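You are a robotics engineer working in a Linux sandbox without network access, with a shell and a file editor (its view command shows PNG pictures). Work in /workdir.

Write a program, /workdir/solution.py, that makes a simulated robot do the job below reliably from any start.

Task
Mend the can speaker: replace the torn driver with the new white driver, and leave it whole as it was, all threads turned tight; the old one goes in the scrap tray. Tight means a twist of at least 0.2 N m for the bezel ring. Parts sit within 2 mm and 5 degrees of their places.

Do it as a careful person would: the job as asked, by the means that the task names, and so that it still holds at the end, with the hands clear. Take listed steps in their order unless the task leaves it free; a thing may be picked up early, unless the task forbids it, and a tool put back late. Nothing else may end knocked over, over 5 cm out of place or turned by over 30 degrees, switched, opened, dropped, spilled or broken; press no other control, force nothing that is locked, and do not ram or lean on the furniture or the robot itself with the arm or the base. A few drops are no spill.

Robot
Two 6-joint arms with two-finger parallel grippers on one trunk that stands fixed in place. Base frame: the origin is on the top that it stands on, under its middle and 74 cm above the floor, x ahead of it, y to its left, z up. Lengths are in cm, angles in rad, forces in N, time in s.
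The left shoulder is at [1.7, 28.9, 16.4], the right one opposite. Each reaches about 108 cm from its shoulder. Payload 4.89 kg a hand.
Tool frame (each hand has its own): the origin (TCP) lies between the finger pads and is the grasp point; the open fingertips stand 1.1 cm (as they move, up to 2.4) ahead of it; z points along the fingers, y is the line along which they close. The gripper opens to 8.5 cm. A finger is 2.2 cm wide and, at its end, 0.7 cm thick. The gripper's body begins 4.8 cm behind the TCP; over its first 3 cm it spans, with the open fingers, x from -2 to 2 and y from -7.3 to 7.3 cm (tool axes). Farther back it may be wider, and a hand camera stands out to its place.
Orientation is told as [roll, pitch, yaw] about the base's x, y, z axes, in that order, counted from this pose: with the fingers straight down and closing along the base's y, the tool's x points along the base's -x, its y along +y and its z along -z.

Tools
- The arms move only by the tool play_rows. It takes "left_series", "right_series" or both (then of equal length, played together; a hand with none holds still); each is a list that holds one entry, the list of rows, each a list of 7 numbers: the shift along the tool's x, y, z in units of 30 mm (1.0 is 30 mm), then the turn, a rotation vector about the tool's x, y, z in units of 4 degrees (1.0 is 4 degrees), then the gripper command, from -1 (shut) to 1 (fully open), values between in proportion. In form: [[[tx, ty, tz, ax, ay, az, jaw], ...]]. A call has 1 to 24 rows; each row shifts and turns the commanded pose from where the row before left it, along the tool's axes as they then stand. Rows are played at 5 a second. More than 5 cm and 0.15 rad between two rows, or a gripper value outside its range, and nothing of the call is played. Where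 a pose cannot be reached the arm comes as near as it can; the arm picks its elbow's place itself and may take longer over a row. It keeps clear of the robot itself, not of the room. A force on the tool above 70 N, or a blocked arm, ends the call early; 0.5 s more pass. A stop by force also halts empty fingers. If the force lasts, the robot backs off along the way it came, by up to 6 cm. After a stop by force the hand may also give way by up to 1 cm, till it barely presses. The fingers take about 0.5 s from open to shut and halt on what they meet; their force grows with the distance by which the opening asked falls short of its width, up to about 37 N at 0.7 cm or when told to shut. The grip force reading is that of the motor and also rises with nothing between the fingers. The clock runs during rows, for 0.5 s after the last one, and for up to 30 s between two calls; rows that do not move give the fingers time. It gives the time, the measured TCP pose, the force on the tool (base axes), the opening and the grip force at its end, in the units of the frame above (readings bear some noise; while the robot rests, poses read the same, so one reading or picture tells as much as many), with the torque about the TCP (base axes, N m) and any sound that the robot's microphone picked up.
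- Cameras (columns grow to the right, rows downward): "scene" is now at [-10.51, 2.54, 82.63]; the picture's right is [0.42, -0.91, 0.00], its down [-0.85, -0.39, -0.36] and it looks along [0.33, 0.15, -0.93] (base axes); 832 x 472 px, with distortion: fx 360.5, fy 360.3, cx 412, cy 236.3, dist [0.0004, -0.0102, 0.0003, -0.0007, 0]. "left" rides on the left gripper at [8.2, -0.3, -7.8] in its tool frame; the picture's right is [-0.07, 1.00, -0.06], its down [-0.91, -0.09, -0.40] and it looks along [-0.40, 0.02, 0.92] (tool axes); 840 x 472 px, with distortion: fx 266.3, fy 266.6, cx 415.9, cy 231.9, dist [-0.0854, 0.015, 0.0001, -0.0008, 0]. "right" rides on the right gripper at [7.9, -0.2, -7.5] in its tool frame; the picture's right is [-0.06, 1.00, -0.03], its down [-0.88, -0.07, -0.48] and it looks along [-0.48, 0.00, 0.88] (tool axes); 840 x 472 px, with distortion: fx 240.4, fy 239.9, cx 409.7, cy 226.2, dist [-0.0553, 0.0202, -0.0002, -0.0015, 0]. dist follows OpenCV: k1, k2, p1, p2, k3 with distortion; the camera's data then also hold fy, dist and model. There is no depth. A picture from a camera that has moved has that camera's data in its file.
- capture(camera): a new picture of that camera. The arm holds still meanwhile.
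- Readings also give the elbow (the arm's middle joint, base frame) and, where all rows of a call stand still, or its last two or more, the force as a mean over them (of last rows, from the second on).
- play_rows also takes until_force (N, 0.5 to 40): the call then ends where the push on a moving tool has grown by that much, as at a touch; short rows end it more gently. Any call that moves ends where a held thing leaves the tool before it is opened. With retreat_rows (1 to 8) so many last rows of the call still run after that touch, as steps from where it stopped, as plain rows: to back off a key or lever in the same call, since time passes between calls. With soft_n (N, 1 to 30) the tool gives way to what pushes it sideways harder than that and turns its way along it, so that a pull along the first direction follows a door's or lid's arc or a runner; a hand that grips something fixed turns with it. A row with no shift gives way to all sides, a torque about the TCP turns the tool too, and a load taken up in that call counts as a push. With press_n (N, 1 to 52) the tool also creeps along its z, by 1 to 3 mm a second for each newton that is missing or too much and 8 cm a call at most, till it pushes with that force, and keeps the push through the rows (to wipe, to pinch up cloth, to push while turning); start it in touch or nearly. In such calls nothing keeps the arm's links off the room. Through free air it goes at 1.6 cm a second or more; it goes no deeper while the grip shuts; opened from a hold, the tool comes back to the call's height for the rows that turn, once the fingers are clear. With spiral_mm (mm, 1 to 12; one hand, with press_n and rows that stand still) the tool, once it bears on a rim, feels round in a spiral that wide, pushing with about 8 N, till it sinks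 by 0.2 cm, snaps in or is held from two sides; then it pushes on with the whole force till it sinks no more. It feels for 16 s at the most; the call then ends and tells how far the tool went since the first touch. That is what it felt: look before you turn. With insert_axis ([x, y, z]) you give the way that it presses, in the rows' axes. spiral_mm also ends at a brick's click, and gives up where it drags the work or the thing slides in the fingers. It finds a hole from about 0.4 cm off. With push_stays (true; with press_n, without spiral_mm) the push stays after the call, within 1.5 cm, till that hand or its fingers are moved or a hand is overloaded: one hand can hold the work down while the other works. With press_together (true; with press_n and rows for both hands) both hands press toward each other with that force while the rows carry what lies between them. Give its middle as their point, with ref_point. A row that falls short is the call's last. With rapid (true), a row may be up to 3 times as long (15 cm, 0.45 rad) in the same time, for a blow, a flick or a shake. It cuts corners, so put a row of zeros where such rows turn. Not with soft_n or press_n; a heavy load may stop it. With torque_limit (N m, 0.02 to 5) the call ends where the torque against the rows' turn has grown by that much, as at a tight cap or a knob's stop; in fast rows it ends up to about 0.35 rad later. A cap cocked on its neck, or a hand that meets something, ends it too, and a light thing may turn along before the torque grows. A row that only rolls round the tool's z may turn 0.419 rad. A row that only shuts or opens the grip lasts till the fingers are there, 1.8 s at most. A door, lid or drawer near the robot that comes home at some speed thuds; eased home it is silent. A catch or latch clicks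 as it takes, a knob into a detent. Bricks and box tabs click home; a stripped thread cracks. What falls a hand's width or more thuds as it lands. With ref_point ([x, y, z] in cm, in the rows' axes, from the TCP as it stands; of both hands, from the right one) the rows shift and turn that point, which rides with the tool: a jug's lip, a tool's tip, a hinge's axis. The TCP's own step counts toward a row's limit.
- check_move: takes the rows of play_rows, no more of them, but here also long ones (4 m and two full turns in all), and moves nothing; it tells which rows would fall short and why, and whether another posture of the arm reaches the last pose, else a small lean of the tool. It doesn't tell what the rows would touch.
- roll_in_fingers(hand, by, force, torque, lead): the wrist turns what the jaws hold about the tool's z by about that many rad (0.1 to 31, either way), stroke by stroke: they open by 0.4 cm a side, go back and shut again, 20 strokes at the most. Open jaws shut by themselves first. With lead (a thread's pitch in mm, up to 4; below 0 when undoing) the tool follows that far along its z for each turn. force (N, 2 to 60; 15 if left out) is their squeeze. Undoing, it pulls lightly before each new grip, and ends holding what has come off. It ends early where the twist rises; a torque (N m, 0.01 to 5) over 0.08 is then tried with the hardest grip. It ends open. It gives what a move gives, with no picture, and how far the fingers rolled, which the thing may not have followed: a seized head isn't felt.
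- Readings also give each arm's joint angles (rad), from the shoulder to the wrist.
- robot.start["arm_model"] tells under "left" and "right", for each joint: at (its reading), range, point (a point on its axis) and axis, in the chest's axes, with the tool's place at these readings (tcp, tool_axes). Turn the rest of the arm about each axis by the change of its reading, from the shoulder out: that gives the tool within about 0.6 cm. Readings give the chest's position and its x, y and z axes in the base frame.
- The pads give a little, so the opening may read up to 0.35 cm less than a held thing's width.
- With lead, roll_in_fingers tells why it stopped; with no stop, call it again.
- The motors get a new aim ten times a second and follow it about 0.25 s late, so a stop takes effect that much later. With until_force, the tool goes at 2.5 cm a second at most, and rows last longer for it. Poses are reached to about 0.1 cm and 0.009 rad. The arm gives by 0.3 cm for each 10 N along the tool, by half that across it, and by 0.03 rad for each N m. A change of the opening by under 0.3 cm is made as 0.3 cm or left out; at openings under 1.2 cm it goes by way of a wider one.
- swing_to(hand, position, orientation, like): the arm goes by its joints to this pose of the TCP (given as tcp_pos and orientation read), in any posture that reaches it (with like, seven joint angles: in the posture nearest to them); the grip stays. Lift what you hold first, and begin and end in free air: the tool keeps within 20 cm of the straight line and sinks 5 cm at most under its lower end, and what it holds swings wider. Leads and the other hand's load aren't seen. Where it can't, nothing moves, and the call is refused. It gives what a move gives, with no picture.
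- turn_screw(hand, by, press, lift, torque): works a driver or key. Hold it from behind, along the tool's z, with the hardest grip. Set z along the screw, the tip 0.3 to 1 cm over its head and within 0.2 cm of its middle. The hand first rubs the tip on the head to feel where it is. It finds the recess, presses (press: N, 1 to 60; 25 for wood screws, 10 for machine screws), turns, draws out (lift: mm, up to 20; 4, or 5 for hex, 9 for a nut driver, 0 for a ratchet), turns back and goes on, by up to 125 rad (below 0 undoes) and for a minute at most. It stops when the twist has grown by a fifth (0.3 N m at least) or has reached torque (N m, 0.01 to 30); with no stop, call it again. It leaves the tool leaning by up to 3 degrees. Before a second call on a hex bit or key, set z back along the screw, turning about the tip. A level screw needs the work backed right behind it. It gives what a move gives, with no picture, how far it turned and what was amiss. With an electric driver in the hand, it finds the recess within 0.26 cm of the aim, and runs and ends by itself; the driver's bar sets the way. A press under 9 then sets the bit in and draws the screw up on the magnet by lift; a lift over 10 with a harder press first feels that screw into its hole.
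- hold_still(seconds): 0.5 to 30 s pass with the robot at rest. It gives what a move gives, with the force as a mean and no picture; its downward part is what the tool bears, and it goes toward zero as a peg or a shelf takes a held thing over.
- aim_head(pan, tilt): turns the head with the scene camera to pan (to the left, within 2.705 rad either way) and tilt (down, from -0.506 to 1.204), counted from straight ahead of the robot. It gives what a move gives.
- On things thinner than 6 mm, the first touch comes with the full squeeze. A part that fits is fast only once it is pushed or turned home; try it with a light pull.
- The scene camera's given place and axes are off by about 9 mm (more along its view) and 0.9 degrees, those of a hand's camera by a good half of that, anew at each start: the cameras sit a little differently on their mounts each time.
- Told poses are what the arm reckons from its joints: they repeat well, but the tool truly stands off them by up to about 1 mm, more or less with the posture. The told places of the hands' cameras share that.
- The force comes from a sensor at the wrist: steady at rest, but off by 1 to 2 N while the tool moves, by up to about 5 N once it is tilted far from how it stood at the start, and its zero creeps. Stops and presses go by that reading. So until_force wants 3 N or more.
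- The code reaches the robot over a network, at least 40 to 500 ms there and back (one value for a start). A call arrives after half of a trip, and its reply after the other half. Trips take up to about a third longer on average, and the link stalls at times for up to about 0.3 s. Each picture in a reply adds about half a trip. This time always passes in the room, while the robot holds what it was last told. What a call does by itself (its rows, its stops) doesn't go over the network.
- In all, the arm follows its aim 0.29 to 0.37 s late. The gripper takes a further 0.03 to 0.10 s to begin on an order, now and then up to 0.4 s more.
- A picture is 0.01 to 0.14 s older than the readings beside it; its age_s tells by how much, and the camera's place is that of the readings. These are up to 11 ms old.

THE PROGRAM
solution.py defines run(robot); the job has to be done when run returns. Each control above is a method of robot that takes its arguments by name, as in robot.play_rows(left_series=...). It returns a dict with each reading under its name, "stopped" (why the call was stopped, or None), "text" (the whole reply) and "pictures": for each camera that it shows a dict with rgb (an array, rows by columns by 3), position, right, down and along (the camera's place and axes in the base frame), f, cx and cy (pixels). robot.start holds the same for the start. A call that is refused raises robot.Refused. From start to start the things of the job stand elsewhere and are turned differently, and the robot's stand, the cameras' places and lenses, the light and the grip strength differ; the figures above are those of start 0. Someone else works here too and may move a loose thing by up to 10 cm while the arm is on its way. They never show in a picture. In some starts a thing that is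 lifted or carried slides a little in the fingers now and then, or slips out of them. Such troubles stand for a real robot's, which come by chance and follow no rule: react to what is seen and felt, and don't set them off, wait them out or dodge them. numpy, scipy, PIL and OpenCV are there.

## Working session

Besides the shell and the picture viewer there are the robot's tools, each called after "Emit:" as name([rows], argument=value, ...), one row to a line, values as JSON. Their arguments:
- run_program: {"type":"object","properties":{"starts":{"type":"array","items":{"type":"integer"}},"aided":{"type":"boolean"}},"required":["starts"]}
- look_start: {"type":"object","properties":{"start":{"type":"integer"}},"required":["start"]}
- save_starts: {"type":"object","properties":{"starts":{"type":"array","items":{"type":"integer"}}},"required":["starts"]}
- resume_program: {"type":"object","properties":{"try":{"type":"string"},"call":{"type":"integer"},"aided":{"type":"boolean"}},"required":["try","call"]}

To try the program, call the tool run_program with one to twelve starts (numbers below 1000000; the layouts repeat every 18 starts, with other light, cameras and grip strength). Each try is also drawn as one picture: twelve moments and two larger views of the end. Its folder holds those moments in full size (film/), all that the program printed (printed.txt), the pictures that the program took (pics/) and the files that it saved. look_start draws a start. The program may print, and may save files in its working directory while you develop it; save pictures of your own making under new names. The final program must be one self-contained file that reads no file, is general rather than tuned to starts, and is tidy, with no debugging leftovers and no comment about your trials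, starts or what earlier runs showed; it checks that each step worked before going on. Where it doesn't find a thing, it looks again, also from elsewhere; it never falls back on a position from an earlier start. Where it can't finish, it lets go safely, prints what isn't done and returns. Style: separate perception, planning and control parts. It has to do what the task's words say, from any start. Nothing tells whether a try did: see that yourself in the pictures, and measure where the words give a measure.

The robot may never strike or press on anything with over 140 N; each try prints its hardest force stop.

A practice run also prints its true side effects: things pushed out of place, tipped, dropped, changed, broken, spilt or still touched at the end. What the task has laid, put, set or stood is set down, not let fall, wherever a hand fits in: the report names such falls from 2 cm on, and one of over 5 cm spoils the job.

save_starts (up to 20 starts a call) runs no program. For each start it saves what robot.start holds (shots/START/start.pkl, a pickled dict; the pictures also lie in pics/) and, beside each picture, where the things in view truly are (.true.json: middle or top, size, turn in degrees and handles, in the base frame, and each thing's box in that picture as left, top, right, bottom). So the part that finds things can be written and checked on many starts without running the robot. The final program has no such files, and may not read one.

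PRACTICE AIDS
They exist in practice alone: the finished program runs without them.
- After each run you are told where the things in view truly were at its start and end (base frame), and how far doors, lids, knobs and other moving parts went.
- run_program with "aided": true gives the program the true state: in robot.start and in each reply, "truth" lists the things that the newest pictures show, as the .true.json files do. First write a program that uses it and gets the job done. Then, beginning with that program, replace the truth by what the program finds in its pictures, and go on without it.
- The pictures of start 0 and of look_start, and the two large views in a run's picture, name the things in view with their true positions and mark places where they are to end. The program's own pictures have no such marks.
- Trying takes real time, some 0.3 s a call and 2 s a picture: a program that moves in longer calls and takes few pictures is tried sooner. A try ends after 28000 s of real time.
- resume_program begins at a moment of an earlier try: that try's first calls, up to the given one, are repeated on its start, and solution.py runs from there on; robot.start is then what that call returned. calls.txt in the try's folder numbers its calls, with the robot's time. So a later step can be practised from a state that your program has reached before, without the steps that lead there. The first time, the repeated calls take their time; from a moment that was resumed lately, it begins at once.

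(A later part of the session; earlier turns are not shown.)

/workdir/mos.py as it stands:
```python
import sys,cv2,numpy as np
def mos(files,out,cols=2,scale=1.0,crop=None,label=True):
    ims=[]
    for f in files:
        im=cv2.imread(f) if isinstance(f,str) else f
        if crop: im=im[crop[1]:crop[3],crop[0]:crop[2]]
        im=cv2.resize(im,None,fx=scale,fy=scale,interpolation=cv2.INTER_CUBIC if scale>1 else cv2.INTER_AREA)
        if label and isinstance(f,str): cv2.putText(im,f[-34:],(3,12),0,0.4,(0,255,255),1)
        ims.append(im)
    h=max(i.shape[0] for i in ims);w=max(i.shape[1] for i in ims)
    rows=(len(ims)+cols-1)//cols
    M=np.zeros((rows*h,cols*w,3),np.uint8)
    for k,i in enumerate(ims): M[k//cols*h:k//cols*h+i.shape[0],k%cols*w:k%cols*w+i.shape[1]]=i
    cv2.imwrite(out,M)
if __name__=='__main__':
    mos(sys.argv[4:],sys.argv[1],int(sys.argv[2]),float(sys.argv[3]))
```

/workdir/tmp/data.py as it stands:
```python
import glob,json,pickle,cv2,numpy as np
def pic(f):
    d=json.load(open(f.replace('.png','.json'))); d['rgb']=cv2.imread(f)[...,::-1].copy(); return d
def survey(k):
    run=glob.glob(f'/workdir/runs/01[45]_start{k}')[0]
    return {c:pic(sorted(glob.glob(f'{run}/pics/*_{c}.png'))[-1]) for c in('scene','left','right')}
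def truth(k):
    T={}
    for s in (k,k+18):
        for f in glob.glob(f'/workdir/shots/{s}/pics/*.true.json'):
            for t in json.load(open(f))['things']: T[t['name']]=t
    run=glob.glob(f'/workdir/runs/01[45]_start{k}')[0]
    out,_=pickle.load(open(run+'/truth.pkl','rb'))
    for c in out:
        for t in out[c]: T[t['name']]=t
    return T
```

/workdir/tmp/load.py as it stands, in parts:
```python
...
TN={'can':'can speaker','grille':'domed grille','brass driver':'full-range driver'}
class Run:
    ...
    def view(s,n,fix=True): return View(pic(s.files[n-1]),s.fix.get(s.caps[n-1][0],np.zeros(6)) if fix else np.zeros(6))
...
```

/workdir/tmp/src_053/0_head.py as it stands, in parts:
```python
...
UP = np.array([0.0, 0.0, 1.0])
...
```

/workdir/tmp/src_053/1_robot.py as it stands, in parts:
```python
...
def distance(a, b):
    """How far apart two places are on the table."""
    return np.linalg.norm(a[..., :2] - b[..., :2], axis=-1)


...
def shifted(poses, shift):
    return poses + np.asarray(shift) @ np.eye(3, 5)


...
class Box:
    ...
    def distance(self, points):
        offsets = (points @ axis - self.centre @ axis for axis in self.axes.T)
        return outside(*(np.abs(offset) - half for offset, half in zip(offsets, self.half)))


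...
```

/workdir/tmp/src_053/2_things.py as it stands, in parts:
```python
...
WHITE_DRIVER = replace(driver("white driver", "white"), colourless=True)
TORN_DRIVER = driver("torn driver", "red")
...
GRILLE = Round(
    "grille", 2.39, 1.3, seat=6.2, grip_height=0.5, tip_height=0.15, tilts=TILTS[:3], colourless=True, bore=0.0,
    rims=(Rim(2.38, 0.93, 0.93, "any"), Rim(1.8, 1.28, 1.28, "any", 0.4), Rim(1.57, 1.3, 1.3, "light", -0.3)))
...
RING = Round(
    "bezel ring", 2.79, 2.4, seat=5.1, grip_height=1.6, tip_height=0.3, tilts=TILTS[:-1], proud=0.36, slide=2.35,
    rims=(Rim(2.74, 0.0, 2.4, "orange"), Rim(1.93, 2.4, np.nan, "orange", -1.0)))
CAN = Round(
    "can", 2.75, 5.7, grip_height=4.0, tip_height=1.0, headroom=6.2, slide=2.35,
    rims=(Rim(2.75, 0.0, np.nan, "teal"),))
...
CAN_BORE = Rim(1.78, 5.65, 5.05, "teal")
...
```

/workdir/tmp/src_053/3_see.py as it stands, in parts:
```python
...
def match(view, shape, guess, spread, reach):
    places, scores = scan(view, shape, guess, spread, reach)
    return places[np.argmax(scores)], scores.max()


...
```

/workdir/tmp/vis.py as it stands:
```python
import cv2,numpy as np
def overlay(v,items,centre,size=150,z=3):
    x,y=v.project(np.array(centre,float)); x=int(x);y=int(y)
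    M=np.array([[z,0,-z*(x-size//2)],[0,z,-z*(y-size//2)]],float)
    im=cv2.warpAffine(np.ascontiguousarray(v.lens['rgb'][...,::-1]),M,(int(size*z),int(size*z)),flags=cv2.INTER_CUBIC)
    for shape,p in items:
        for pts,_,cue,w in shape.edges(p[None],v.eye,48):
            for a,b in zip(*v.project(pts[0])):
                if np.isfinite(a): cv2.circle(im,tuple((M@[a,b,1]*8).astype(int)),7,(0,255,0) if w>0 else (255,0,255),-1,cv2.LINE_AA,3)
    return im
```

```bash
cd /workdir && cat src/dev_log.py; ls -d runs/*/looks.pkl | wc -l; ls -d runs/*/looks.pkl | tail -50 | cut -d/ -f2 | tr '\n' ' '; df -h /workdir | tail -1; python3 -c "
exec(open('tmp/load.py').read())
r=Run('052_start230'); print(len(r.caps), len(r.files)); print(r.caps[30]); print(r.looks[-1])
"
```

```text
# ---------------- development logging ----------------
import pickle, traceback, time
np.set_printoptions(precision=2, suppress=True, linewidth=200)
_L = dict(n=0, depth=0, t=0, truth={}, looks=[], caps=[], calls=0, states={})
_f = open('log.txt', 'w')
def log(*a):
    print('%6.1f #%d' % (_L['t'], _L['calls']), ' ' * _L['depth'], *a, file=_f, flush=True)
def _s(x):
    if isinstance(x, (Round, Panel)): return x.name
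    if isinstance(x, Carry): return 'Carry(%s%s t%d %d>%d %s)' % (x.side, '*' if x.idle[2] > 50 else '', round(x.tilt / DEG), round(x.yaw_from / DEG), round(x.yaw_to / DEG), x.target[:3])
    if isinstance(x, Vise): return 'Vise(%s t%d y%d %d..%d)' % (x.holder, round(x.tilt / DEG), round(x.yaw / DEG), round(x.low / DEG), round(x.high / DEG))
    if isinstance(x, float): return '%.2f' % x
    if isinstance(x, (list, tuple)): return '[' + ' '.join(map(_s, x[:3])) + ']'
    if isinstance(x, (str, int, np.ndarray, np.bool_)) or x is None: return str(x)
    return '.'
_TN = {'can': 'can speaker', 'grille': 'domed grille', 'brass driver': 'full-range driver'}
def _foot(t): return np.r_[t['centre'][:2], t['foot_top_z'][0]]
class _Spy:
    def __init__(s, r): s._r = r; s.start = r.start; s.Refused = r.Refused
    def __getattr__(s, name):
        def call(**k):
            gap = time.process_time() - _L.get('pt', 0)
            if gap > 8: log('CPU %.0f' % gap)
            r = getattr(s._r, name)(**k); _L['pt'] = time.process_time()
            _L['calls'] += 1
            if 't' in r: _L['t'] = r['t']; _L['last'] = {a: b for a, b in r.items() if a not in ('pictures', 'truth', 'text')}
            if _L['calls'] > _L.get('most', 1500): raise RuntimeError('too many calls')
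            for a in r:
                if 'out of reach' in a: log('SHORT', a[:5], r[a])
            if r.get('stopped'): log('STOP', r['stopped'][:110])
            for line in r['text'].split('\n'):
                if 'ound' in line and 'round' not in line: log('SOUND', line)
            if name == 'capture':
                _L['n'] += 1; r['pictures'][k['camera']]['n'] = _L['n']
                T = {t['name']: t for t in r.get('truth') or []}
                for n, t in T.items():
                    o = _L['truth'].get(n)
                    if o and 'centre' in t and (np.linalg.norm(np.subtract(t['centre'], o['centre'])) > 0.15 or abs(t['tilt'] - o['tilt']) > 2):
                        log('   truth', n, t['centre'], 'yaw', t['yaw'], 'tilt', t['tilt'])
                _L['truth'].update(T); _L['caps'].append((k['camera'], dict(_L['truth']), list(T), _L.get('last')))
            return r
        return call
def _wrap(owner, name, extra=None, quiet=False):
    f = owner[name] if isinstance(owner, dict) else getattr(owner, name)
    def g(*a, **k):
        head = name + '(' + ' '.join(x for x in map(_s, a) if x != '.') + ')'
        if not quiet: log(head)
        _L['depth'] += 1
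        try: r = f(*a, **k)
        except Failure as e:
            if not getattr(e, 'told', 0): log('FAIL', head, e); e.told = 1
            raise
        finally: _L['depth'] -= 1
        if r is not None or extra or quiet: log(head if quiet else '', '->', _s(r), extra(*a) if extra else '')
        return r
    if isinstance(owner, dict): owner[name] = g
    else: setattr(owner, name, g)
_look = look
def look(view, shape, place, *a, **k):
    r = _look(view, shape, place, *a, **k)
    t = _L['truth'].get(_TN.get(shape.name, shape.name))
    log('look', shape.name, 'pic', view.lens['n'], 'moved', None if r is None else (r - place)[:3], 'err', (r[:3] - _foot(t)) if t and r is not None else '', 'score %.2f' % view.likeness(shape, (place if r is None else r)[None], .16)[0])
    _L['looks'].append(dict(n=view.lens['n'], name=shape.name, stack=[p.name for p in _L['world'].stack], guess=place.copy(), result=r, eye=view.eye, axes=view.axes))
    return r
def _ft(rig, side): return 'F%s M%s' % (rig.force(side), np.array(rig.readings[side + '_moment']))
for _c in (Worker, RingTurner, Repair):
    for _n, _v in list(vars(_c).items()):
        if callable(_v) and _n[0] != '_' and _n not in 'hand space view poses arc yaw steps parking_spots stroke shut_on turner pull twist views_from_elsewhere views_round searches find_anywhere next_step is_seated is_scrapped planned_aside regrip swing_open carry_out hover_over note_taken'.split():
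            _wrap(_c, _n, quiet=_n in 'go note_places planned lower comes_off'.split())
_wrap(RingTurner, 'stroke', lambda s, *a: _ft(s.rig, s.side) + ' u%s %.2f' % (s.idle_force, s.idle_twist) + ' | ' + _ft(s.rig, s.vise.holder), True)
_wrap(RingTurner, 'pull', None, True)
_wrap(RingTurner, 'twist', lambda s: 'yaw %.1f ' % (s.yaw() / DEG) + _ft(s.rig, s.side) + ' | ' + _ft(s.rig, s.vise.holder), True)
_wrap(Worker, 'shut_on', lambda s, side, p: 'w %.2f %s %s' % (s.rig.opening(side), s.rig.pose(side), s.rig.force(side)), True)
_wrap(Rig, 'touch', lambda s, side, *a: _ft(s, side), True)
_fot0 = find_on_table
def find_on_table(views, world, thing):
    r = _fot0(views, world, thing); t = _L['truth'].get(_TN.get(thing.name, thing.name))
    if r is not None or thing is not BRASS_DRIVER: log('found', thing.name, 'pic', views[0].lens['n'], r, 'err', (r[:3] - _foot(t)) if t and r is not None else '')
    return r
_fa0 = Worker.find_anywhere
def find_anywhere(s, views, thing):
    t0 = time.time(); r = _fa0(s, views, thing); t = _L['truth'].get(_TN.get(thing.name, thing.name))
    log('anywhere', thing.name, 'pic', views[0].lens['n'], len(views), type(r[0]).__name__, r[1], 'err', (r[1][:3] - _foot(t)) if t else '', '%.0fs' % (time.time() - t0))
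    return r
Worker.find_anywhere = find_anywhere
_sm = solve_mounts
def solve_mounts(*a):
    r = _sm(*a); log('mount', *[(m[:3] / DEG, m[3:]) for m in r[0].values()], r[1], '%.3f' % r[2], _L['truth'].get('bezel ring')); return r
_ri = RingTurner.__init__
def _ri2(s, w, v): log(_s(v)); _ri(s, w, v)
RingTurner.__init__ = _ri2
_wi = Worker.__init__
def _wi2(s, r): _wi(s, r); _L['world'] = s.world
Worker.__init__ = _wi2
MOST_STEPS = 24
_run = run
def run(robot):
    try: _run(_Spy(robot))
    except Exception: log(traceback.format_exc()); print(traceback.format_exc()[-80:])
    finally:
        log('END', [(n, t.get('centre'), t.get('yaw'), t.get('tilt')) for n, t in _L['truth'].items()])
        pickle.dump((_L['looks'], _L['caps']), open('looks.pkl', 'wb'))
173
045_start192 045_start193 045_start194 046_start179 046_start182 046_start187 046_start190 047_start196 047_start197 047_start198 047_start199 047_start200 047_start201 047_start202 047_start203 047_start204 047_start205 047_start206 047_start207 050_start207 050_start208 050_start209 050_start210 050_start211 050_start212 050_start213 050_start214 050_start215 050_start216 050_start217 050_start218 051_start219 051_start220 051_start222 051_start224 051_start226 051_start227 051_start229 052_start230 052_start231 052_start232 052_start233 052_start234 052_start235 052_start236 052_start237 052_start238 052_start239 052_start240 052_start241 /dev/vda        252G   11G   72G  13% /
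92 92
('left', {'can speaker': {'name': 'can speaker', 'centre': [15.6, 1.7, 3.0], 'size': [6.1, 6.1, 6.3], 'yaw': 93.0, 'tilt': 0, 'foot_top_z': [-0.2, 6.2]}, 'white driver': {'name': 'white driver', 'centre': [4.7, -25.7, 2.1], 'size': [4.8, 4.8, 2.8], 'yaw': -9.0, 'tilt': 0, 'foot_top_z': [0.7, 3.5]}, 'domed grille': {'name': 'domed grille', 'centre': [15.6, 1.6, 7.4], 'size': [5.3, 5.3, 1.5], 'yaw': 98.0, 'tilt': 0, 'foot_top_z': [6.7, 8.2]}, 'bezel ring': {'name': 'bezel ring', 'centre': [22.7, -6.0, 1.2], 'size': [6.2, 6.2, 2.7], 'yaw': 121.0, 'tilt': 0, 'foot_top_z': [-0.2, 2.5]}, 'scrap': {'name': 'scrap', 'top': [6.6, 15.4, 0.2], 'size': [12.1, 9.4], 'yaw': 101.0}, 'spares board': {'name': 'spares board', 'centre': [12.0, -25.6, 0.3], 'size': [15.9, 15.9, 0.8], 'yaw': 98.0, 'tilt': 0, 'foot_top_z': [-0.2, 0.7]}, 'scrap tray': {'name': 'scrap tray', 'centre': [6.6, 15.4, 0.8], 'size': [12.7, 9.9, 1.9], 'yaw': 101.0, 'tilt': 0, 'foot_top_z': [-0.2, 1.7]}, 'leaflet': {'name': 'leaflet', 'centre': [-15.5, -9.0, 12.1], 'size': [38.8, 17.8, 24.5], 'yaw': 98.0, 'tilt': 0, 'foot_top_z': [-0.2, 24.3]}, 'full-range driver': {'name': 'full-range driver', 'centre': [30.1, -49.2, 1.3], 'size': [4.8, 4.8, 2.8], 'yaw': 57.0, 'tilt': 0, 'foot_top_z': [-0.2, 2.7]}}, ['can speaker', 'white driver', 'domed grille', 'bezel ring', 'scrap', 'scrap tray', 'spares board', 'leaflet'], {'stopped': None, 't': 306.4, 'left_tcp_pos': [18.07, 2.0, 14.46], 'left_orientation': [0.004, 0.005, 0.088], 'left_force': [-0.2, 0.2, 0.2], 'left_moment': [-0.03, -0.02, 0.01], 'left_gripper_width': 6.64, 'left_grip_force': 0.0, 'left_joint angles': [0.949, -0.094, 0.0, 2.201, 2.1, 1.567, 1.037], 'left_elbow': [3.1, 44.9, 58.72], 'right_tcp_pos': [29.84, -16.02, 36.08], 'right_orientation': [-0.001, 0.497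, -0.002], 'right_force': [-0.2, -0.4, 0.5], 'right_moment': [0.05, -0.06, -0.03], 'right_gripper_width': 8.52, 'right_grip_force': 0.1, 'right_joint angles': [0.323, -0.145, 0.0, 1.627, 1.005, 1.419, 0.286], 'right_elbow': [0.01, -43.31, 58.51], "left joints allow a turn about the tool's z of": [4.014, -1.92], 'chest position': [0.01, -0.01, 16.41], 'chest axes': [[1.0, 0.0, 0.0], [0.0, 1.0, 0.0], [0.0, 0.0, 1.0]], 'head pan, tilt': [-0.002, 1.201]})
{'n': 90, 'name': 'can', 'stack': ['white driver', 'grille', 'bezel ring'], 'guess': array([ 25.13, -13.95,  -0.23,   0.  ,   1.11]), 'result': array([ 25.11, -13.95,  -0.23,   0.  ,   1.11]), 'eye': array([ 20.51, -15.5 ,  23.83]), 'axes': array([[-0.33,  0.92,  0.22],
       [ 0.94,  0.31,  0.11],
       [ 0.03,  0.24, -0.97]])}
```

```bash
cd /workdir && cat > tmp/t20.py <<'E'
exec(open('tmp/load.py').read())
rows=[]
EMPTY=replace(CAN,name='empty',rims=(CAN_BORE,))
for d in sorted(glob.glob('runs/*/looks.pkl'))[-int(sys.argv[1]):]:
    d=d.split('/')[1]
    if d.startswith('051'): continue
    try: r=Run(d)
    except Exception as e: continue
    if len(r.files)!=len(r.caps): continue
    sc=r.looks[-1]['guess'][4]
    for n in range(24,len(r.caps)):
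        a,b=r.caps[n-1],r.caps[n]
        if a[0]!='left' or b[0]!='right' or len(b)<4 or b[3]['left_tcp_pos'][2]<33 or b[3]['right_tcp_pos'][2]<33: continue
        T=b[1]; can=T['can speaker']; foot=np.r_[can['centre'][:2],can['foot_top_z'][0],0,sc]
        on=[p for p in (RING,GRILLE,WHITE_DRIVER,TORN_DRIVER) if TN.get(p.name,p.name) in T and distance(np.array(T[TN.get(p.name,p.name)]['centre']),foot)<1]
        top=on[0] if on else EMPTY
        vs=[r.view(n),r.view(n+1)]
        s=[[match(v,p,shifted(foot,p.seat*sc*UP),[.6,.6,0,0,0],.2)[1] for v in vs] for p in (RING,GRILLE,WHITE_DRIVER,TORN_DRIVER,EMPTY)]
        rows.append((d,n,top.name,np.array(s)))
pickle.dump(rows,open('tmp/t20.pkl','wb'))
names=[p.name for p in (RING,GRILLE,WHITE_DRIVER,TORN_DRIVER,EMPTY)]
for nm in names:
    S=np.array([x[3].max(1) for x in rows if x[2]==nm]); print(nm,len(S)); print('  min',S.min(0),'\n  p2 ',np.percentile(S,2,0),'\n  p98',np.percentile(S,98,0),'\n  max',S.max(0))
E
time python3 tmp/t20.py 110
```

```text
Traceback (most recent call last):
  File "/workdir/tmp/t20.py", line 14, in <module>
    T=b[1]; can=T['can speaker']; foot=np.r_[can['centre'][:2],can['foot_top_z'][0],0,sc]
                ~^^^^^^^^^^^^^^^
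KeyError: 'can speaker'

real	0m5.123s
user	0m3.884s
sys	0m0.380s
```

```bash
cd /workdir && for d in runs/0{3,4,5}*_start*/; do [ -f $d/log.txt ] && awk -v d=$d '/feel_top\(/{p=$0; sub(/.*feel_top\(/,"",p); sub(/ Carry.*/,"",p); f=1} f&&/touch\(/{t=$0; sub(/.*->/,"",t)} f&&/^ *[0-9.]+ #[0-9]+ +-> /{v=$0; sub(/.*->/,"",v); printf "%s:%s ", substr(p,1,2), v; f=0} END{print d}' $d/log.txt; done | tail -60
```

```text
gr: 0.02  runs/045_start184/
gr: -0.00  runs/045_start185/
gr: 0.04  runs/045_start186/
gr: -0.04  runs/045_start187/
gr: -0.02  wh: -0.05  gr: -0.03  be: 0.40  be: -0.04  runs/045_start188/
gr: -0.03  wh: -0.03  runs/045_start189/
gr: 0.04  runs/045_start190/
gr: -0.15  wh: -0.16  gr: -0.09  be: 0.25  be: -0.15  runs/045_start191/
gr: -0.03  runs/045_start192/
gr: -0.13  wh: -0.15  runs/045_start193/
gr: 0.03  runs/045_start194/
gr: -0.09  runs/045_start195/
gr: -0.07  wh: -0.09  gr: -0.04  be: 0.38  be: -0.07  runs/046_start179/
gr: -0.02  wh: -0.02  gr: 0.02  be: 0.45  be: -0.01  runs/046_start182/
gr: -0.06  wh: -0.06  gr: -0.02  be: 0.28  be: -0.05  runs/046_start187/
gr: 0.02  wh: -0.03  gr: 0.01  be: 0.32  be: -0.02  runs/046_start190/
gr: 0.00  wh: -0.07  gr: -0.01  be: 0.33  be: -0.03  runs/047_start196/
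gr: -0.08  wh: -0.11  gr: -0.07  be: 0.36  be: -0.10  runs/047_start197/
gr: -0.04  wh: -0.07  gr: -0.02  be: 0.43  be: -0.05  runs/047_start198/
gr: -0.02  wh: -0.06  gr: -0.01  be: 0.28  be: -0.03  runs/047_start199/
gr: 0.03  wh: 0.02  gr: 0.04  be: 0.47  be: 0.02  runs/047_start200/
gr: -0.13  wh: -0.21  gr: -0.14  be: 0.18  be: -0.18  runs/047_start201/
gr: -0.11  wh: -0.14  gr: -0.10  be: 0.23  be: -0.10  runs/047_start202/
gr: 0.04  wh: -0.00  gr: 0.06  be: 0.40  be: 0.02  runs/047_start203/
gr: -0.05  wh: -0.12  gr: -0.05  be: 0.26  be: -0.08  runs/047_start204/
gr: -0.01  wh: -0.04  gr: -0.01  be: 0.34  be: -0.03  runs/047_start205/
gr: -0.05  wh: -0.08  gr: -0.05  be: 0.37  be: -0.07  runs/047_start206/
gr: -0.04  wh: -0.06  gr: -0.03  runs/047_start207/
gr: -0.03  wh: -0.05  gr: -0.02  be: 0.40  be: -0.05  runs/050_start207/
gr: -0.02  wh: -0.06  gr: -0.01  be: 0.27  be: -0.06  runs/050_start208/
gr: -0.11  wh: -0.14  gr: -0.10  be: 0.25  be: -0.11  runs/050_start209/
gr: -0.01  wh: -0.04  gr: -0.04  be: 0.38  be: -0.03  runs/050_start210/
gr: -0.06  runs/050_start211/
gr: 0.01  wh: -0.03  gr: 0.00  be: 0.42  be: -0.01  runs/050_start212/
gr: -0.17  wh: -0.21  gr: -0.17  be: 0.12  be: -0.19  runs/050_start213/
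gr: 0.03  wh: 0.01  gr: 0.04  be: 0.39  be: -0.01  runs/050_start214/
gr: -0.08  wh: -0.10  gr: -0.09  be: 0.35  be: -0.11  runs/050_start215/
gr: -0.00  wh: -0.04  gr: 0.01  be: 0.46  be: 0.01  runs/050_start216/
gr: -0.03  wh: -0.05  gr: -0.00  be: 0.27  be: -0.05  runs/050_start217/
gr: -0.03  wh: -0.04  gr: -0.02  be: 0.41  be: -0.04  runs/050_start218/
gr: -0.13  runs/051_start219/
gr: -0.08  wh: -0.08  gr: -0.05  runs/051_start220/
gr: 0.04  runs/051_start222/
gr: 0.03  runs/051_start223/
gr: -0.03  runs/051_start224/
gr: -0.09  runs/051_start226/
gr: -0.15  runs/051_start227/
gr: -0.13  wh: -0.16  gr: -0.10  runs/051_start229/
gr: 0.00  wh: -0.02  gr: 0.03  be: 0.45  be: 0.01  runs/052_start230/
gr: -0.10  wh: -0.16  gr: -0.12  be: 0.16  be: -0.12  runs/052_start231/
gr: 0.06  wh: 0.00  gr: 0.06  be: 0.40  be: 0.01  runs/052_start232/
gr: -0.04  wh: -0.05  gr: -0.04  be: 0.41  be: -0.04  runs/052_start233/
gr: -0.02  wh: -0.02  gr: 0.02  be: 0.44  be: -0.02  runs/052_start234/
gr: -0.02  wh: -0.03  gr: -0.01  be: 0.29  be: -0.03  runs/052_start235/
gr: -0.03  wh: -0.08  gr: -0.02  be: 0.39  be: -0.05  runs/052_start236/
gr: -0.15  wh: -0.18  gr: -0.14  be: 0.20  be: -0.15  runs/052_start237/
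gr: -0.02  wh: -0.06  gr: -0.03  be: 0.30  be: -0.04  runs/052_start238/
gr: -0.03  wh: -0.04  gr: -0.01  be: 0.34  be: -0.05  runs/052_start239/
gr: -0.02  wh: -0.03  gr: -0.02  be: 0.34  be: -0.02  runs/052_start240/
gr: -0.02  wh: -0.08  gr: -0.02  be: 0.31  be: -0.05  runs/052_start241/
```

```bash
cd /workdir && sed -i "s/        T=b\[1\]; can=/        T=b[1]\n        if 'can speaker' not in T: break\n        can=/" tmp/t20.py && time python3 tmp/t20.py 130
```

```text
bezel ring 374
  min [ 0.09  0.06 -0.25  0.    0.  ] 
  p2  [ 0.81  0.78 -0.2   0.95  0.48] 
  p98 [0.97 0.88 0.11 1.   0.75] 
  max [0.98 0.91 0.32 1.   0.79]
grille 224
  min [0. 0. 0. 0. 0.] 
  p2  [0.04 0.64 0.1  0.08 0.01] 
  p98 [0.18 0.91 0.61 0.43 0.18] 
  max [0.22 0.92 0.64 0.48 0.21]
white driver 124
  min [0. 0. 0. 0. 0.] 
  p2  [0.05 0.53 0.57 0.13 0.05] 
  p98 [0.22 0.96 0.98 0.65 0.21] 
  max [0.24 0.97 0.99 0.68 0.24]
torn driver 117
  min [0.16 0.31 0.16 0.27 0.29] 
  p2  [0.18 0.71 0.37 0.67 0.42] 
  p98 [0.29 0.9  0.95 0.97 0.73] 
  max [0.32 0.91 0.97 0.97 0.76]
empty 472
  min [ 0.   0.  -0.1  0.   0. ] 
  p2  [0. 0. 0. 0. 0.] 
  p98 [0.25 0.82 0.51 0.66 0.79] 
  max [0.26 0.83 0.54 0.72 0.83]
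real	1m26.571s
user	1m8.054s
sys	0m2.973s
```

```bash
cd /workdir && python3 -c "
import pickle,numpy as np
np.set_printoptions(precision=2,suppress=True,linewidth=200)
rows=pickle.load(open('tmp/t20.pkl','rb'))
names=['bezel ring','grille','white driver','torn driver','empty']
from collections import Counter
for i,nm in enumerate(names):
    L=sorted([(x[3][i].max(),x[0],x[1],x[3].max(1)) for x in rows if x[2]==nm],key=lambda t:t[0])
    if nm=='empty':
        print(Counter(l[1] for l in L if l[0]<.4)); L=[l for l in L if l[0]>.2]
    for l in L[:9]: print(nm,'%.2f'%l[0],*l[1:])
"
```

```text
bezel ring 0.09 039_start153 32 [0.09 0.06 0.06 0.   0.  ]
bezel ring 0.77 044_start173 60 [0.77 0.91 0.14 0.97 0.5 ]
bezel ring 0.79 042_start147 97 [0.79 0.78 0.11 0.95 0.51]
bezel ring 0.80 044_start173 53 [0.8  0.82 0.03 0.98 0.56]
bezel ring 0.80 037_start147 26 [ 0.8   0.8  -0.02  0.95  0.51]
bezel ring 0.80 044_start173 57 [ 0.8   0.84 -0.04  0.99  0.55]
bezel ring 0.81 044_start173 26 [ 0.81  0.81 -0.07  0.99  0.57]
bezel ring 0.81 042_start147 101 [ 0.81  0.84 -0.06  0.95  0.52]
bezel ring 0.81 041_start147 79 [0.81 0.76 0.15 0.95 0.51]
grille 0.00 045_start191 37 [0. 0. 0. 0. 0.]
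grille 0.00 045_start191 141 [0. 0. 0. 0. 0.]
grille 0.35 039_start135 56 [0.12 0.35 0.19 0.21 0.15]
grille 0.50 045_start188 126 [0.16 0.5  0.23 0.24 0.1 ]
grille 0.64 046_start179 30 [0.11 0.64 0.23 0.23 0.02]
grille 0.65 043_start161 30 [0.07 0.65 0.14 0.27 0.01]
grille 0.66 044_start179 30 [0.08 0.66 0.23 0.25 0.02]
grille 0.69 036_start125 30 [0.07 0.69 0.2  0.29 0.01]
grille 0.69 039_start153 53 [0.06 0.69 0.16 0.18 0.21]
white driver 0.00 045_start189 94 [0. 0. 0. 0. 0.]
white driver 0.00 045_start191 127 [0. 0. 0. 0. 0.]
white driver 0.55 045_start193 138 [0.16 0.53 0.55 0.26 0.14]
white driver 0.58 045_start193 153 [0.15 0.53 0.58 0.26 0.15]
white driver 0.59 045_start193 123 [0.16 0.54 0.59 0.23 0.13]
white driver 0.61 050_start208 50 [0.24 0.54 0.61 0.45 0.14]
white driver 0.61 045_start193 114 [0.16 0.56 0.61 0.27 0.16]
white driver 0.73 052_start234 42 [0.13 0.93 0.73 0.26 0.09]
white driver 0.75 047_start207 42 [0.11 0.9  0.75 0.33 0.16]
torn driver 0.27 044_start175 40 [0.19 0.31 0.16 0.27 0.29]
torn driver 0.60 047_start199 34 [0.23 0.76 0.69 0.6  0.55]
torn driver 0.66 047_start204 34 [0.28 0.85 0.4  0.66 0.56]
torn driver 0.69 043_start166 34 [0.24 0.71 0.56 0.69 0.58]
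torn driver 0.69 050_start213 34 [0.29 0.89 0.84 0.69 0.69]
torn driver 0.69 047_start206 34 [0.25 0.84 0.88 0.69 0.49]
torn driver 0.70 050_start216 34 [0.22 0.81 0.6  0.7  0.66]
torn driver 0.71 050_start210 34 [0.29 0.78 0.95 0.71 0.66]
torn driver 0.72 052_start234 34 [0.22 0.83 0.69 0.72 0.47]
Counter({'039_start158': 9, '043_start160': 9, '045_start194': 9, '045_start191': 8, '045_start193': 8, '041_start154': 4, '050_start216': 3, '042_start154': 3, '040_start158': 2, '045_start189': 2, '047_start198': 1, '052_start240': 1, '043_start166': 1, '052_start238': 1})
empty 0.24 045_start194 96 [0.17 0.39 0.31 0.3  0.24]
empty 0.24 045_start194 103 [0.17 0.38 0.29 0.3  0.24]
empty 0.24 045_start194 58 [0.17 0.42 0.33 0.31 0.24]
empty 0.24 045_start194 81 [0.16 0.42 0.3  0.31 0.24]
empty 0.24 045_start194 89 [0.17 0.39 0.31 0.31 0.24]
empty 0.24 045_start194 74 [0.16 0.41 0.34 0.34 0.24]
empty 0.26 045_start194 66 [0.16 0.41 0.32 0.36 0.26]
empty 0.26 045_start193 61 [0.24 0.38 0.31 0.21 0.26]
empty 0.26 045_start193 103 [0.26 0.39 0.31 0.24 0.26]
```

Emit:
resume_program(try="053_start3016", call=274)

```text
start 3016: the program ran to its end; ended at 442 s after 1 calls; force stops 0; side effects: none; picture: runs/059_start3016/film.png
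truly, at the start (base frame, cm): can speaker middle [19.1, 3.4, 2.4], turned 121.0 degrees; white driver middle [17.8, -11.3, 0.8], turned 12.0 degrees; domed grille middle [19.1, 3.4, 6.4], turned 121.0 degrees; bezel ring middle [19.1, 3.4, 5.8], turned 121.0 degrees; scrap top [9.0, 17.3, -0.1], turned 116.0 degrees
truly, at the end (base frame, cm): can speaker middle [19.1, 3.4, 2.4], turned 121.0 degrees; white driver middle [9.3, 18.1, 1.2], turned 125.0 degrees; domed grille middle [23.0, 12.1, 0.2], turned 121.0 degrees; bezel ring middle [25.0, -3.9, 0.7], turned 127.0 degrees; torn driver middle [5.3, 17.7, 1.2], turned 178.0 degrees; scrap top [8.6, 17.2, -0.1], turned 114.0 degrees; spares board middle [11.3, -23.1, 0.0], turned 69.0 degrees; scrap tray middle [8.6, 17.2, 0.5], turned 114.0 degrees
{'stopped': None, 'left_tcp_pos': [30.15, 15.84, 35.98], 'left_orientation': [0.007, 0.501, 0.002], 'left_force': [-0.8, -0.3, -0.4], 'left_moment': [-0.02, -0.06, -0.04], 'left_gripper_width': 8.47, 'left_grip_force': 0.0, 'left_joint angles': [0.328, -0.131, 0.0, 1.618, 1.005, 1.421, 0.291], 'left_elbow': [0.5, 43.11, 58.49]}
taken
[]
```

```bash
cd /workdir && awk 'NR>1{printf "%s:%.1f%s ", $1, $2-p, ($4=="capture"?"C\n":"")} {p=$2}' runs/053_start3016/calls.txt | tail -52
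```

```text
 151:3.0 152:1.1 153:2.2 154:0.1C
 155:1.4 156:2.2 157:0.9 158:0.9 159:1.6 160:1.5 161:3.7 162:0.8 163:3.5 164:2.0 165:0.9 166:0.9 167:1.1 168:1.3 169:3.5 170:1.0 171:2.9 172:0.1C
 173:0.1C
 174:1.2 175:2.6 176:0.1C
 177:1.3 178:2.3 179:0.8 180:0.9 181:0.9 182:1.6 183:1.6 184:4.1 185:0.1C
 186:1.9 187:0.8 188:0.9 189:0.9 190:4.0 191:0.8 192:0.9 193:1.0 194:1.3 195:2.3 196:1.0 197:1.3 198:2.3 199:0.1C
 200:1.3 201:0.8 202:1.2 203:4.1 204:0.9 205:1.2 206:2.3 207:1.3 208:0.0C
 209:0.1C
 210:1.2 211:2.3 212:0.1C
 213:1.3 214:2.3 215:0.9 216:0.8 217:0.9 218:1.6 219:1.5 220:3.1 221:0.1C
 222:2.3 223:0.9 224:0.9 225:0.8 226:3.4 227:0.9 228:1.4 229:1.1 230:0.1C
 231:2.3 232:1.0 233:0.9 234:3.2 235:0.8 236:1.5 237:1.0 238:0.1C
 239:2.3 240:0.9 241:0.9 242:0.8 243:3.2 244:0.9 245:1.4 246:1.1 247:0.1C
 248:2.3 249:3.2 250:0.9 251:1.4 252:1.1 253:0.1C
 254:2.3 255:3.1 256:0.9 257:1.4 258:1.1 259:0.1C
 260:2.3 261:0.9 262:3.1 263:0.9 264:1.5 265:3.7 266:3.4 267:2.3 268:0.8 269:0.9 270:1.1 271:1.2 272:2.3 273:1.1 274:0.1C
 275:0.1C
 276:1.2 277:2.3 278:0.1C
 279:1.3 280:2.3 281:0.8 282:0.9 283:0.8 284:1.7 285:1.4 286:3.2 287:0.1C
 288:2.4 289:0.8 290:0.9 291:1.0 292:3.1 293:0.8 294:1.5 295:1.1 296:0.1C
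 297:2.3 298:3.4 299:0.8 300:1.5 301:1.1 302:0.0C
 303:2.4 304:3.4 305:0.9 306:1.5 307:1.0 308:0.1C
 309:2.4 310:0.8 311:0.9 312:0.9 313:3.0 314:0.9 315:1.5 316:1.0 317:0.1C
 318:2.4 319:3.1 320:0.8 321:1.5 322:1.1 323:0.0C
 324:2.4 325:0.9 326:0.9 327:0.9 328:3.2 329:0.9 330:1.4 331:3.8 332:0.9 333:0.9 334:0.8 335:3.5 336:2.0 337:0.9 338:0.8 339:1.1 340:1.3 341:2.4 342:1.0 343:0.1C
 344:0.1C
 345:1.3 346:2.2 347:0.1C
 348:1.4 349:2.2 350:0.9 351:0.8 352:1.5 353:3.2 354:0.1C
 355:2.3 356:3.2 357:0.9 358:1.5 359:1.0 360:0.1C
 361:2.4 362:3.4 363:0.8 364:1.5 365:1.1 366:0.1C
 367:2.3 368:3.2 369:0.8 370:1.5 371:1.1 372:0.1C
 373:2.3 374:3.3 375:0.9 376:1.5 377:1.0 378:0.1C
 379:2.3 380:0.9 381:0.9 382:0.9 383:3.5 384:0.8 385:1.5 386:1.1 387:0.1C
 388:2.3 389:3.3 390:0.8 391:1.5 392:3.4 393:3.5 394:2.1 395:0.9 396:0.8 397:1.1 398:1.3 399:2.2 400:1.1 401:0.1C
 402:0.1C
 403:1.4 404:2.3 405:0.0C
 406:1.4 407:2.3 408:1.6 409:1.5 410:3.1 411:0.1C
 412:2.4 413:0.8 414:0.9 415:0.8 416:3.5 417:0.8 418:1.5 419:1.1 420:0.0C
 421:2.4 422:0.8 423:0.9 424:0.9 425:3.4 426:0.8 427:1.5 428:1.1 429:0.1C
 430:2.3 431:0.9 432:0.8 433:0.9 434:3.3 435:0.9 436:1.4 437:1.1 438:0.0C
 439:2.4 440:0.9 441:0.8 442:0.9 443:3.1 444:0.9 445:1.4 446:1.3 447:0.1C
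 448:2.3 449:0.9 450:0.8 451:0.9 452:3.3 453:0.9 454:1.5 455:1.0 456:0.1C
 457:2.3 458:3.2 459:0.8 460:1.5 461:3.3 462:0.8 463:0.9 464:3.4 465:2.0 466:0.9 467:0.8 468:1.1 469:1.2 470:2.3 471:1.1 472:0.0C
 473:0.2C
 474:1.2 475:2.2 476:0.1C
 477:1.3 478:2.3 479:1.6 480:1.5 481:3.1 482:0.1C
 483:2.3 484:0.9 485:0.8 486:0.9 487:3.3 488:0.8 489:1.5 490:1.1 491:0.1C
 492:2.3 493:3.1 494:1.1 495:1.4 496:1.3 497:0.0C
 498:2.4 499:0.8 500:3.2 501:0.9 502:1.4 503:1.1 504:0.1C
 505:2.3 506:3.3 507:0.9 508:1.4 509:1.1 510:0.1C
 511:2.3 512:0.9 513:3.0 514:0.8 515:1.7 516:1.1 517:0.1C
 518:2.3 519:3.2 520:0.9 521:1.4 522:3.7 523:3.4 524:2.0 525:0.9 526:0.8 527:1.5 528:1.3 529:2.2 530:1.1 
```

Emit:
resume_program(try="053_start3016", call=529)

```text
start 3016: the program ran to its end; ended at 811 s after 1 calls; force stops 1, the hardest at 70 N; side effects: none; picture: runs/060_start3016/film.png
truly, at the start (base frame, cm): can speaker middle [19.1, 3.4, 2.4], turned 121.0 degrees; white driver middle [17.8, -11.3, 0.8], turned 12.0 degrees; domed grille middle [19.1, 3.4, 6.4], turned 121.0 degrees; bezel ring middle [19.1, 3.4, 5.8], turned 121.0 degrees; scrap top [9.0, 17.3, -0.1], turned 116.0 degrees
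truly, at the end (base frame, cm): can speaker middle [19.1, 3.4, 2.4], turned 121.0 degrees; white driver middle [9.3, 18.1, 1.2], turned 125.0 degrees; domed grille middle [23.1, 12.0, 0.2], turned 127.0 degrees; bezel ring middle [25.0, -3.9, 0.7], turned 127.0 degrees; torn driver middle [5.3, 17.7, 1.2], turned 178.0 degrees; scrap top [8.6, 17.2, -0.1], turned 114.0 degrees; spares board middle [11.3, -23.1, 0.0], turned 69.0 degrees; scrap tray middle [8.6, 17.2, 0.5], turned 114.0 degrees
{'stopped': None, 'left_tcp_pos': [29.88, 16.06, 35.96], 'left_orientation': [-0.005, 0.491, -0.001], 'left_force': [-0.8, -0.6, 0.1], 'left_moment': [0.02, -0.09, -0.08], 'left_gripper_width': 6.16, 'left_grip_force': 0.0, 'left_joint angles': [0.319, -0.15, 0.0, 1.634, 1.016, 1.417, 0.284], 'left_elbow': [-0.21, 43.31, 58.4]}
t: 810.5
left_tcp_pos: [29.88, 16.06, 35.96]
left_orientation: [-0.005, 0.491, -0.001]
left_force: [-0.8, -0.6, 0.1]
left_moment: [0.02, -0.09, -0.08]
left_gripper_width: 6.16
left_grip_force: 0.0
left_joint angles: [0.319, -0.15, 0.0, 1.634, 1.016, 1.417, 0.284]
left_elbow: [-0.21, 43.31, 58.4]
rig
[]
```

Emit:
resume_program(try="053_start3016", call=401)

```text
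start 3016: the program ran to its end; ended at 625 s after 1 calls; force stops 1, the hardest at 70 N; side effects: none; picture: runs/061_start3016/film.png
truly, at the start (base frame, cm): can speaker middle [19.1, 3.4, 2.4], turned 121.0 degrees; white driver middle [17.8, -11.3, 0.8], turned 12.0 degrees; domed grille middle [19.1, 3.4, 6.4], turned 121.0 degrees; bezel ring middle [19.1, 3.4, 5.8], turned 121.0 degrees; scrap top [9.0, 17.3, -0.1], turned 116.0 degrees
truly, at the end (base frame, cm): can speaker middle [19.1, 3.4, 2.4], turned 121.0 degrees; white driver middle [9.3, 18.1, 1.2], turned 125.0 degrees; domed grille middle [22.9, 12.0, 0.2], turned 127.0 degrees; bezel ring middle [25.0, -3.9, 0.7], turned 127.0 degrees; torn driver middle [5.3, 17.7, 1.2], turned 178.0 degrees; scrap top [8.6, 17.2, -0.1], turned 114.0 degrees; spares board middle [11.3, -23.1, 0.0], turned 69.0 degrees; scrap tray middle [8.6, 17.2, 0.5], turned 114.0 degrees
{'stopped': None, 'left_tcp_pos': [29.98, 15.98, 35.92], 'left_orientation': [-0.003, 0.503, -0.009], 'left_force': [-0.6, -0.2, 0.2], 'left_moment': [-0.03, -0.07, -0.05], 'left_gripper_width': 8.51, 'left_grip_force': 0.0, 'left_joint angles': [0.323, -0.138, 0.0, 1.625, 1.007, 1.417, 0.278], 'left_elbow': [0.2, 43.21, 58.49]}
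taken
[]
```

Emit:
resume_program(try="053_start3016", call=491)

```text
start 3016: the program ran to its end; ended at 749 s after 1 calls; force stops 0; side effects: cs grille is still touched; picture: runs/062_start3016/film.png
truly, at the start (base frame, cm): can speaker middle [19.1, 3.4, 2.4], turned 121.0 degrees; white driver middle [17.8, -11.3, 0.8], turned 12.0 degrees; domed grille middle [19.1, 3.4, 6.4], turned 121.0 degrees; bezel ring middle [19.1, 3.4, 5.8], turned 121.0 degrees; scrap top [9.0, 17.3, -0.1], turned 116.0 degrees
truly, at the end (base frame, cm): can speaker middle [19.1, 3.4, 2.4], turned 121.0 degrees; white driver middle [9.3, 18.1, 1.2], turned 125.0 degrees; domed grille middle [21.6, 3.6, 12.0], turned 128.0 degrees; bezel ring middle [25.0, -3.9, 0.7], turned 127.0 degrees; torn driver middle [5.3, 17.7, 1.2], turned 178.0 degrees; scrap top [8.6, 17.2, -0.1], turned 114.0 degrees; scrap tray middle [8.6, 17.2, 0.5], turned 114.0 degrees; spares board middle [11.3, -23.1, 0.0], turned 69.0 degrees; leaflet middle [-18.7, -4.5, 12.1], turned 87.0 degrees
{'stopped': None, 'left_tcp_pos': [21.56, 3.63, 13.53], 'left_orientation': [-0.005, -0.003, 0.091], 'left_force': [-0.6, -0.2, -0.1], 'left_moment': [0.01, -0.09, -0.01], 'left_gripper_width': 4.71, 'left_grip_force': 24.5, 'left_joint angles': [0.857, -0.096, 0.0, 2.232, 2.143, 1.571, 0.948], 'left_elbow': [2.8, 44.61, 58.69]}
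taken
[]
```

Emit:
resume_program(try="053_start3016", call=330)

```text
start 3016: the program ran to its end; ended at 519 s after 1 calls; force stops 0; side effects: cs grille is still touched; picture: runs/063_start3016/film.png
truly, at the start (base frame, cm): can speaker middle [19.1, 3.4, 2.4], turned 121.0 degrees; white driver middle [17.8, -11.3, 0.8], turned 12.0 degrees; domed grille middle [19.1, 3.4, 6.4], turned 121.0 degrees; bezel ring middle [19.1, 3.4, 5.8], turned 121.0 degrees; scrap top [9.0, 17.3, -0.1], turned 116.0 degrees
truly, at the end (base frame, cm): can speaker middle [19.1, 3.4, 2.4], turned 121.0 degrees; white driver middle [9.3, 18.1, 1.2], turned 125.0 degrees; domed grille middle [19.1, 3.3, 9.7], turned 121.0 degrees; bezel ring middle [25.0, -3.9, 0.7], turned 127.0 degrees; torn driver middle [5.3, 17.7, 1.2], turned 178.0 degrees; scrap top [8.6, 17.2, -0.1], turned 114.0 degrees; scrap tray middle [8.6, 17.2, 0.5], turned 114.0 degrees; spares board middle [11.3, -23.1, 0.0], turned 69.0 degrees; leaflet middle [-18.7, -4.5, 12.1], turned 87.0 degrees
{'stopped': None, 'left_tcp_pos': [19.16, 3.27, 11.23], 'left_orientation': [0.0, -0.003, 0.085], 'left_force': [-0.9, 0.1, -0.7], 'left_moment': [-0.01, -0.13, -0.03], 'left_gripper_width': 4.79, 'left_grip_force': 24.7, 'left_joint angles': [0.911, -0.066, 0.0, 2.278, 2.211, 1.573, 0.995], 'left_elbow': [3.69, 43.81, 58.8]}
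t: 519.2
left_tcp_pos: [19.16, 3.27, 11.23]
left_orientation: [0.0, -0.003, 0.085]
left_force: [-0.9, 0.1, -0.7]
left_moment: [-0.01, -0.13, -0.03]
left_gripper_width: 4.79
left_grip_force: 24.7
left_joint angles: [0.911, -0.066, 0.0, 2.278, 2.211, 1.573, 0.995]
left_elbow: [3.69, 43.81, 58.8]
right
[]
```

Emit:
resume_program(try="053_start3016", call=354)

```text
start 3016: the program ran to its end; ended at 553 s after 1 calls; force stops 1, the hardest at 70 N; side effects: cs grille is still touched; picture: runs/064_start3016/film.png
truly, at the start (base frame, cm): can speaker middle [19.1, 3.4, 2.4], turned 121.0 degrees; white driver middle [17.8, -11.3, 0.8], turned 12.0 degrees; domed grille middle [19.1, 3.4, 6.4], turned 121.0 degrees; bezel ring middle [19.1, 3.4, 5.8], turned 121.0 degrees; scrap top [9.0, 17.3, -0.1], turned 116.0 degrees
truly, at the end (base frame, cm): can speaker middle [19.1, 3.4, 2.4], turned 121.0 degrees; white driver middle [9.3, 18.1, 1.2], turned 125.0 degrees; domed grille middle [21.6, 3.4, 12.1], turned 121.0 degrees; bezel ring middle [25.0, -3.9, 0.7], turned 127.0 degrees; torn driver middle [5.3, 17.7, 1.2], turned 178.0 degrees; scrap top [8.6, 17.2, -0.1], turned 114.0 degrees; scrap tray middle [8.6, 17.2, 0.5], turned 114.0 degrees; spares board middle [11.3, -23.1, 0.0], turned 69.0 degrees; leaflet middle [-18.7, -4.5, 12.1], turned 87.0 degrees
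{'stopped': None, 'left_tcp_pos': [21.6, 3.38, 13.7], 'left_orientation': [-0.005, -0.009, 0.0], 'left_force': [-0.1, 0.7, 0.0], 'left_moment': [-0.1, -0.02, -0.01], 'left_gripper_width': 4.75, 'left_grip_force': 24.3, 'left_joint angles': [0.862, -0.093, 0.0, 2.225, 2.143, 1.574, 0.862], 'left_elbow': [2.9, 44.51, 58.69]}
taken
[]
```

Emit:
resume_program(try="053_start3016", call=391)

```text
start 3016: the program ran to its end; ended at 609 s after 1 calls; force stops 0; side effects: cs grille is still touched; picture: runs/065_start3016/film.png
truly, at the start (base frame, cm): can speaker middle [19.1, 3.4, 2.4], turned 121.0 degrees; white driver middle [17.8, -11.3, 0.8], turned 12.0 degrees; domed grille middle [19.1, 3.4, 6.4], turned 121.0 degrees; bezel ring middle [19.1, 3.4, 5.8], turned 121.0 degrees; scrap top [9.0, 17.3, -0.1], turned 116.0 degrees
truly, at the end (base frame, cm): can speaker middle [19.1, 3.4, 2.4], turned 121.0 degrees; white driver middle [9.3, 18.1, 1.2], turned 125.0 degrees; domed grille middle [19.1, 3.4, 9.7], turned 121.0 degrees; bezel ring middle [25.0, -3.9, 0.7], turned 127.0 degrees; torn driver middle [5.3, 17.7, 1.2], turned 178.0 degrees; scrap top [8.6, 17.2, -0.1], turned 114.0 degrees; scrap tray middle [8.6, 17.2, 0.5], turned 114.0 degrees; spares board middle [11.3, -23.1, 0.0], turned 69.0 degrees; leaflet middle [-18.7, -4.5, 12.1], turned 87.0 degrees
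{'stopped': None, 'left_tcp_pos': [19.05, 3.33, 11.28], 'left_orientation': [0.005, -0.008, -0.009], 'left_force': [0.0, 0.2, -0.2], 'left_moment': [-0.04, 0.0, -0.03], 'left_gripper_width': 4.75, 'left_grip_force': 24.4, 'left_joint angles': [0.916, -0.068, 0.0, 2.276, 2.21, 1.581, 0.909], 'left_elbow': [3.69, 43.91, 58.8]}
t: 608.8
left_tcp_pos: [19.05, 3.33, 11.28]
left_orientation: [0.005, -0.008, -0.009]
left_force: [0.0, 0.2, -0.2]
left_moment: [-0.04, 0.0, -0.03]
left_gripper_width: 4.75
left_grip_force: 24.4
left_joint angles: [0.916, -0.068, 0.0, 2.276, 2.21, 1.581, 0.909]
left_elbow: [3.69, 43.91, 58.8]
right_
[]
```

Emit:
resume_program(try="053_start3016", call=350)

```text
start 3016: the program ran to its end; ended at 547 s after 1 calls; force stops 0; side effects: the hand isn't clear of cs grille; picture: runs/066_start3016/film.png
truly, at the start (base frame, cm): can speaker middle [19.1, 3.4, 2.4], turned 121.0 degrees; white driver middle [17.8, -11.3, 0.8], turned 12.0 degrees; domed grille middle [19.1, 3.4, 6.4], turned 121.0 degrees; bezel ring middle [19.1, 3.4, 5.8], turned 121.0 degrees; scrap top [9.0, 17.3, -0.1], turned 116.0 degrees
truly, at the end (base frame, cm): can speaker middle [19.1, 3.4, 2.4], turned 121.0 degrees; white driver middle [9.3, 18.1, 1.2], turned 125.0 degrees; domed grille middle [23.1, 12.1, 0.2], turned 120.0 degrees; bezel ring middle [25.0, -3.9, 0.7], turned 127.0 degrees; torn driver middle [5.3, 17.7, 1.2], turned 178.0 degrees; scrap top [8.6, 17.2, -0.1], turned 114.0 degrees; scrap tray middle [8.6, 17.2, 0.5], turned 114.0 degrees; spares board middle [11.3, -23.1, 0.0], turned 69.0 degrees; leaflet middle [-18.7, -4.5, 12.1], turned 87.0 degrees
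{'stopped': None, 'left_tcp_pos': [23.03, 12.02, 1.7], 'left_orientation': [0.0, -0.007, -0.004], 'left_force': [-0.2, 0.3, -0.2], 'left_moment': [-0.05, -0.03, 0.01], 'left_gripper_width': 6.19, 'left_grip_force': 0.0, 'left_joint angles': [0.658, 0.014, 0.0, 2.56, 2.581, 1.574, 0.654], 'left_elbow': [5.99, 41.11, 58.9]}
t: 546.9
left_tcp_pos: [23.03, 12.02, 1.7]
left_orientation: [0.0, -0.007, -0.004]
left_force: [-0.2, 0.3, -0.2]
left_moment: [-0.05, -0.03, 0.01]
left_gripper_width: 6.19
left_grip_force: 0.0
left_joint angles: [0.658, 0.014, 0.0, 2.56, 2.581, 1.574, 0.654]
left_elbow: [5.99, 41.11, 58.9]
right_tcp
[]
```

Emit:
resume_program(try="053_start3016", call=351)

```text
start 3016: the program ran to its end; ended at 548 s after 1 calls; force stops 1, the hardest at 70 N; side effects: cs grille is still touched; picture: runs/067_start3016/film.png
truly, at the start (base frame, cm): can speaker middle [19.1, 3.4, 2.4], turned 121.0 degrees; white driver middle [17.8, -11.3, 0.8], turned 12.0 degrees; domed grille middle [19.1, 3.4, 6.4], turned 121.0 degrees; bezel ring middle [19.1, 3.4, 5.8], turned 121.0 degrees; scrap top [9.0, 17.3, -0.1], turned 116.0 degrees
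truly, at the end (base frame, cm): can speaker middle [19.1, 3.4, 2.4], turned 121.0 degrees; white driver middle [9.3, 18.1, 1.2], turned 125.0 degrees; domed grille middle [23.1, 12.0, 0.2], turned 121.0 degrees; bezel ring middle [25.0, -3.9, 0.7], turned 127.0 degrees; torn driver middle [5.3, 17.7, 1.2], turned 178.0 degrees; scrap top [8.6, 17.2, -0.1], turned 114.0 degrees; scrap tray middle [8.6, 17.2, 0.5], turned 114.0 degrees; spares board middle [11.3, -23.1, 0.0], turned 69.0 degrees; leaflet middle [-18.7, -4.5, 12.1], turned 87.0 degrees
{'stopped': 'stopped in row 1 (left hand): the force on the tool passed its limit at 70 N (the readings are from after the stop); the commanded pose is now the measured one', 'left_tcp_pos': [23.04, 12.01, 1.73], 'left_orientation': [0.0, -0.007, -0.004], 'left_force': [-0.2, 0.1, 0.9], 'left_mean force': [-1.66, 1.38, 4.44], 'left_moment': [-0.02, -0.03, 0.0], 'left_gripper_width': 4.75, 'left_grip_force': 24.7, 'left_joint angles': [0.658, 0.012, 0.0, 2.56, 2.58, 1.576, 0.654], 'left_elbow': [6.0, 41.1, 58.89]}
t: 547.7
left_tcp_pos: [23.04, 12.01, 1.73]
left_orientation: [0.0, -0.007, -0.004]
left_force: [-0.2, 0.1, 0.9]
left_mean force: [-1.66, 1.38, 4.44]
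left_moment: [-0.02, -0.03, 0.0]
left_gripper_width: 4.75
left_grip_force: 24.7
left_joint angles: [0.658, 0.012, 0.0, 2.56, 2.58, 1.576, 0.654]
left_
[]
```

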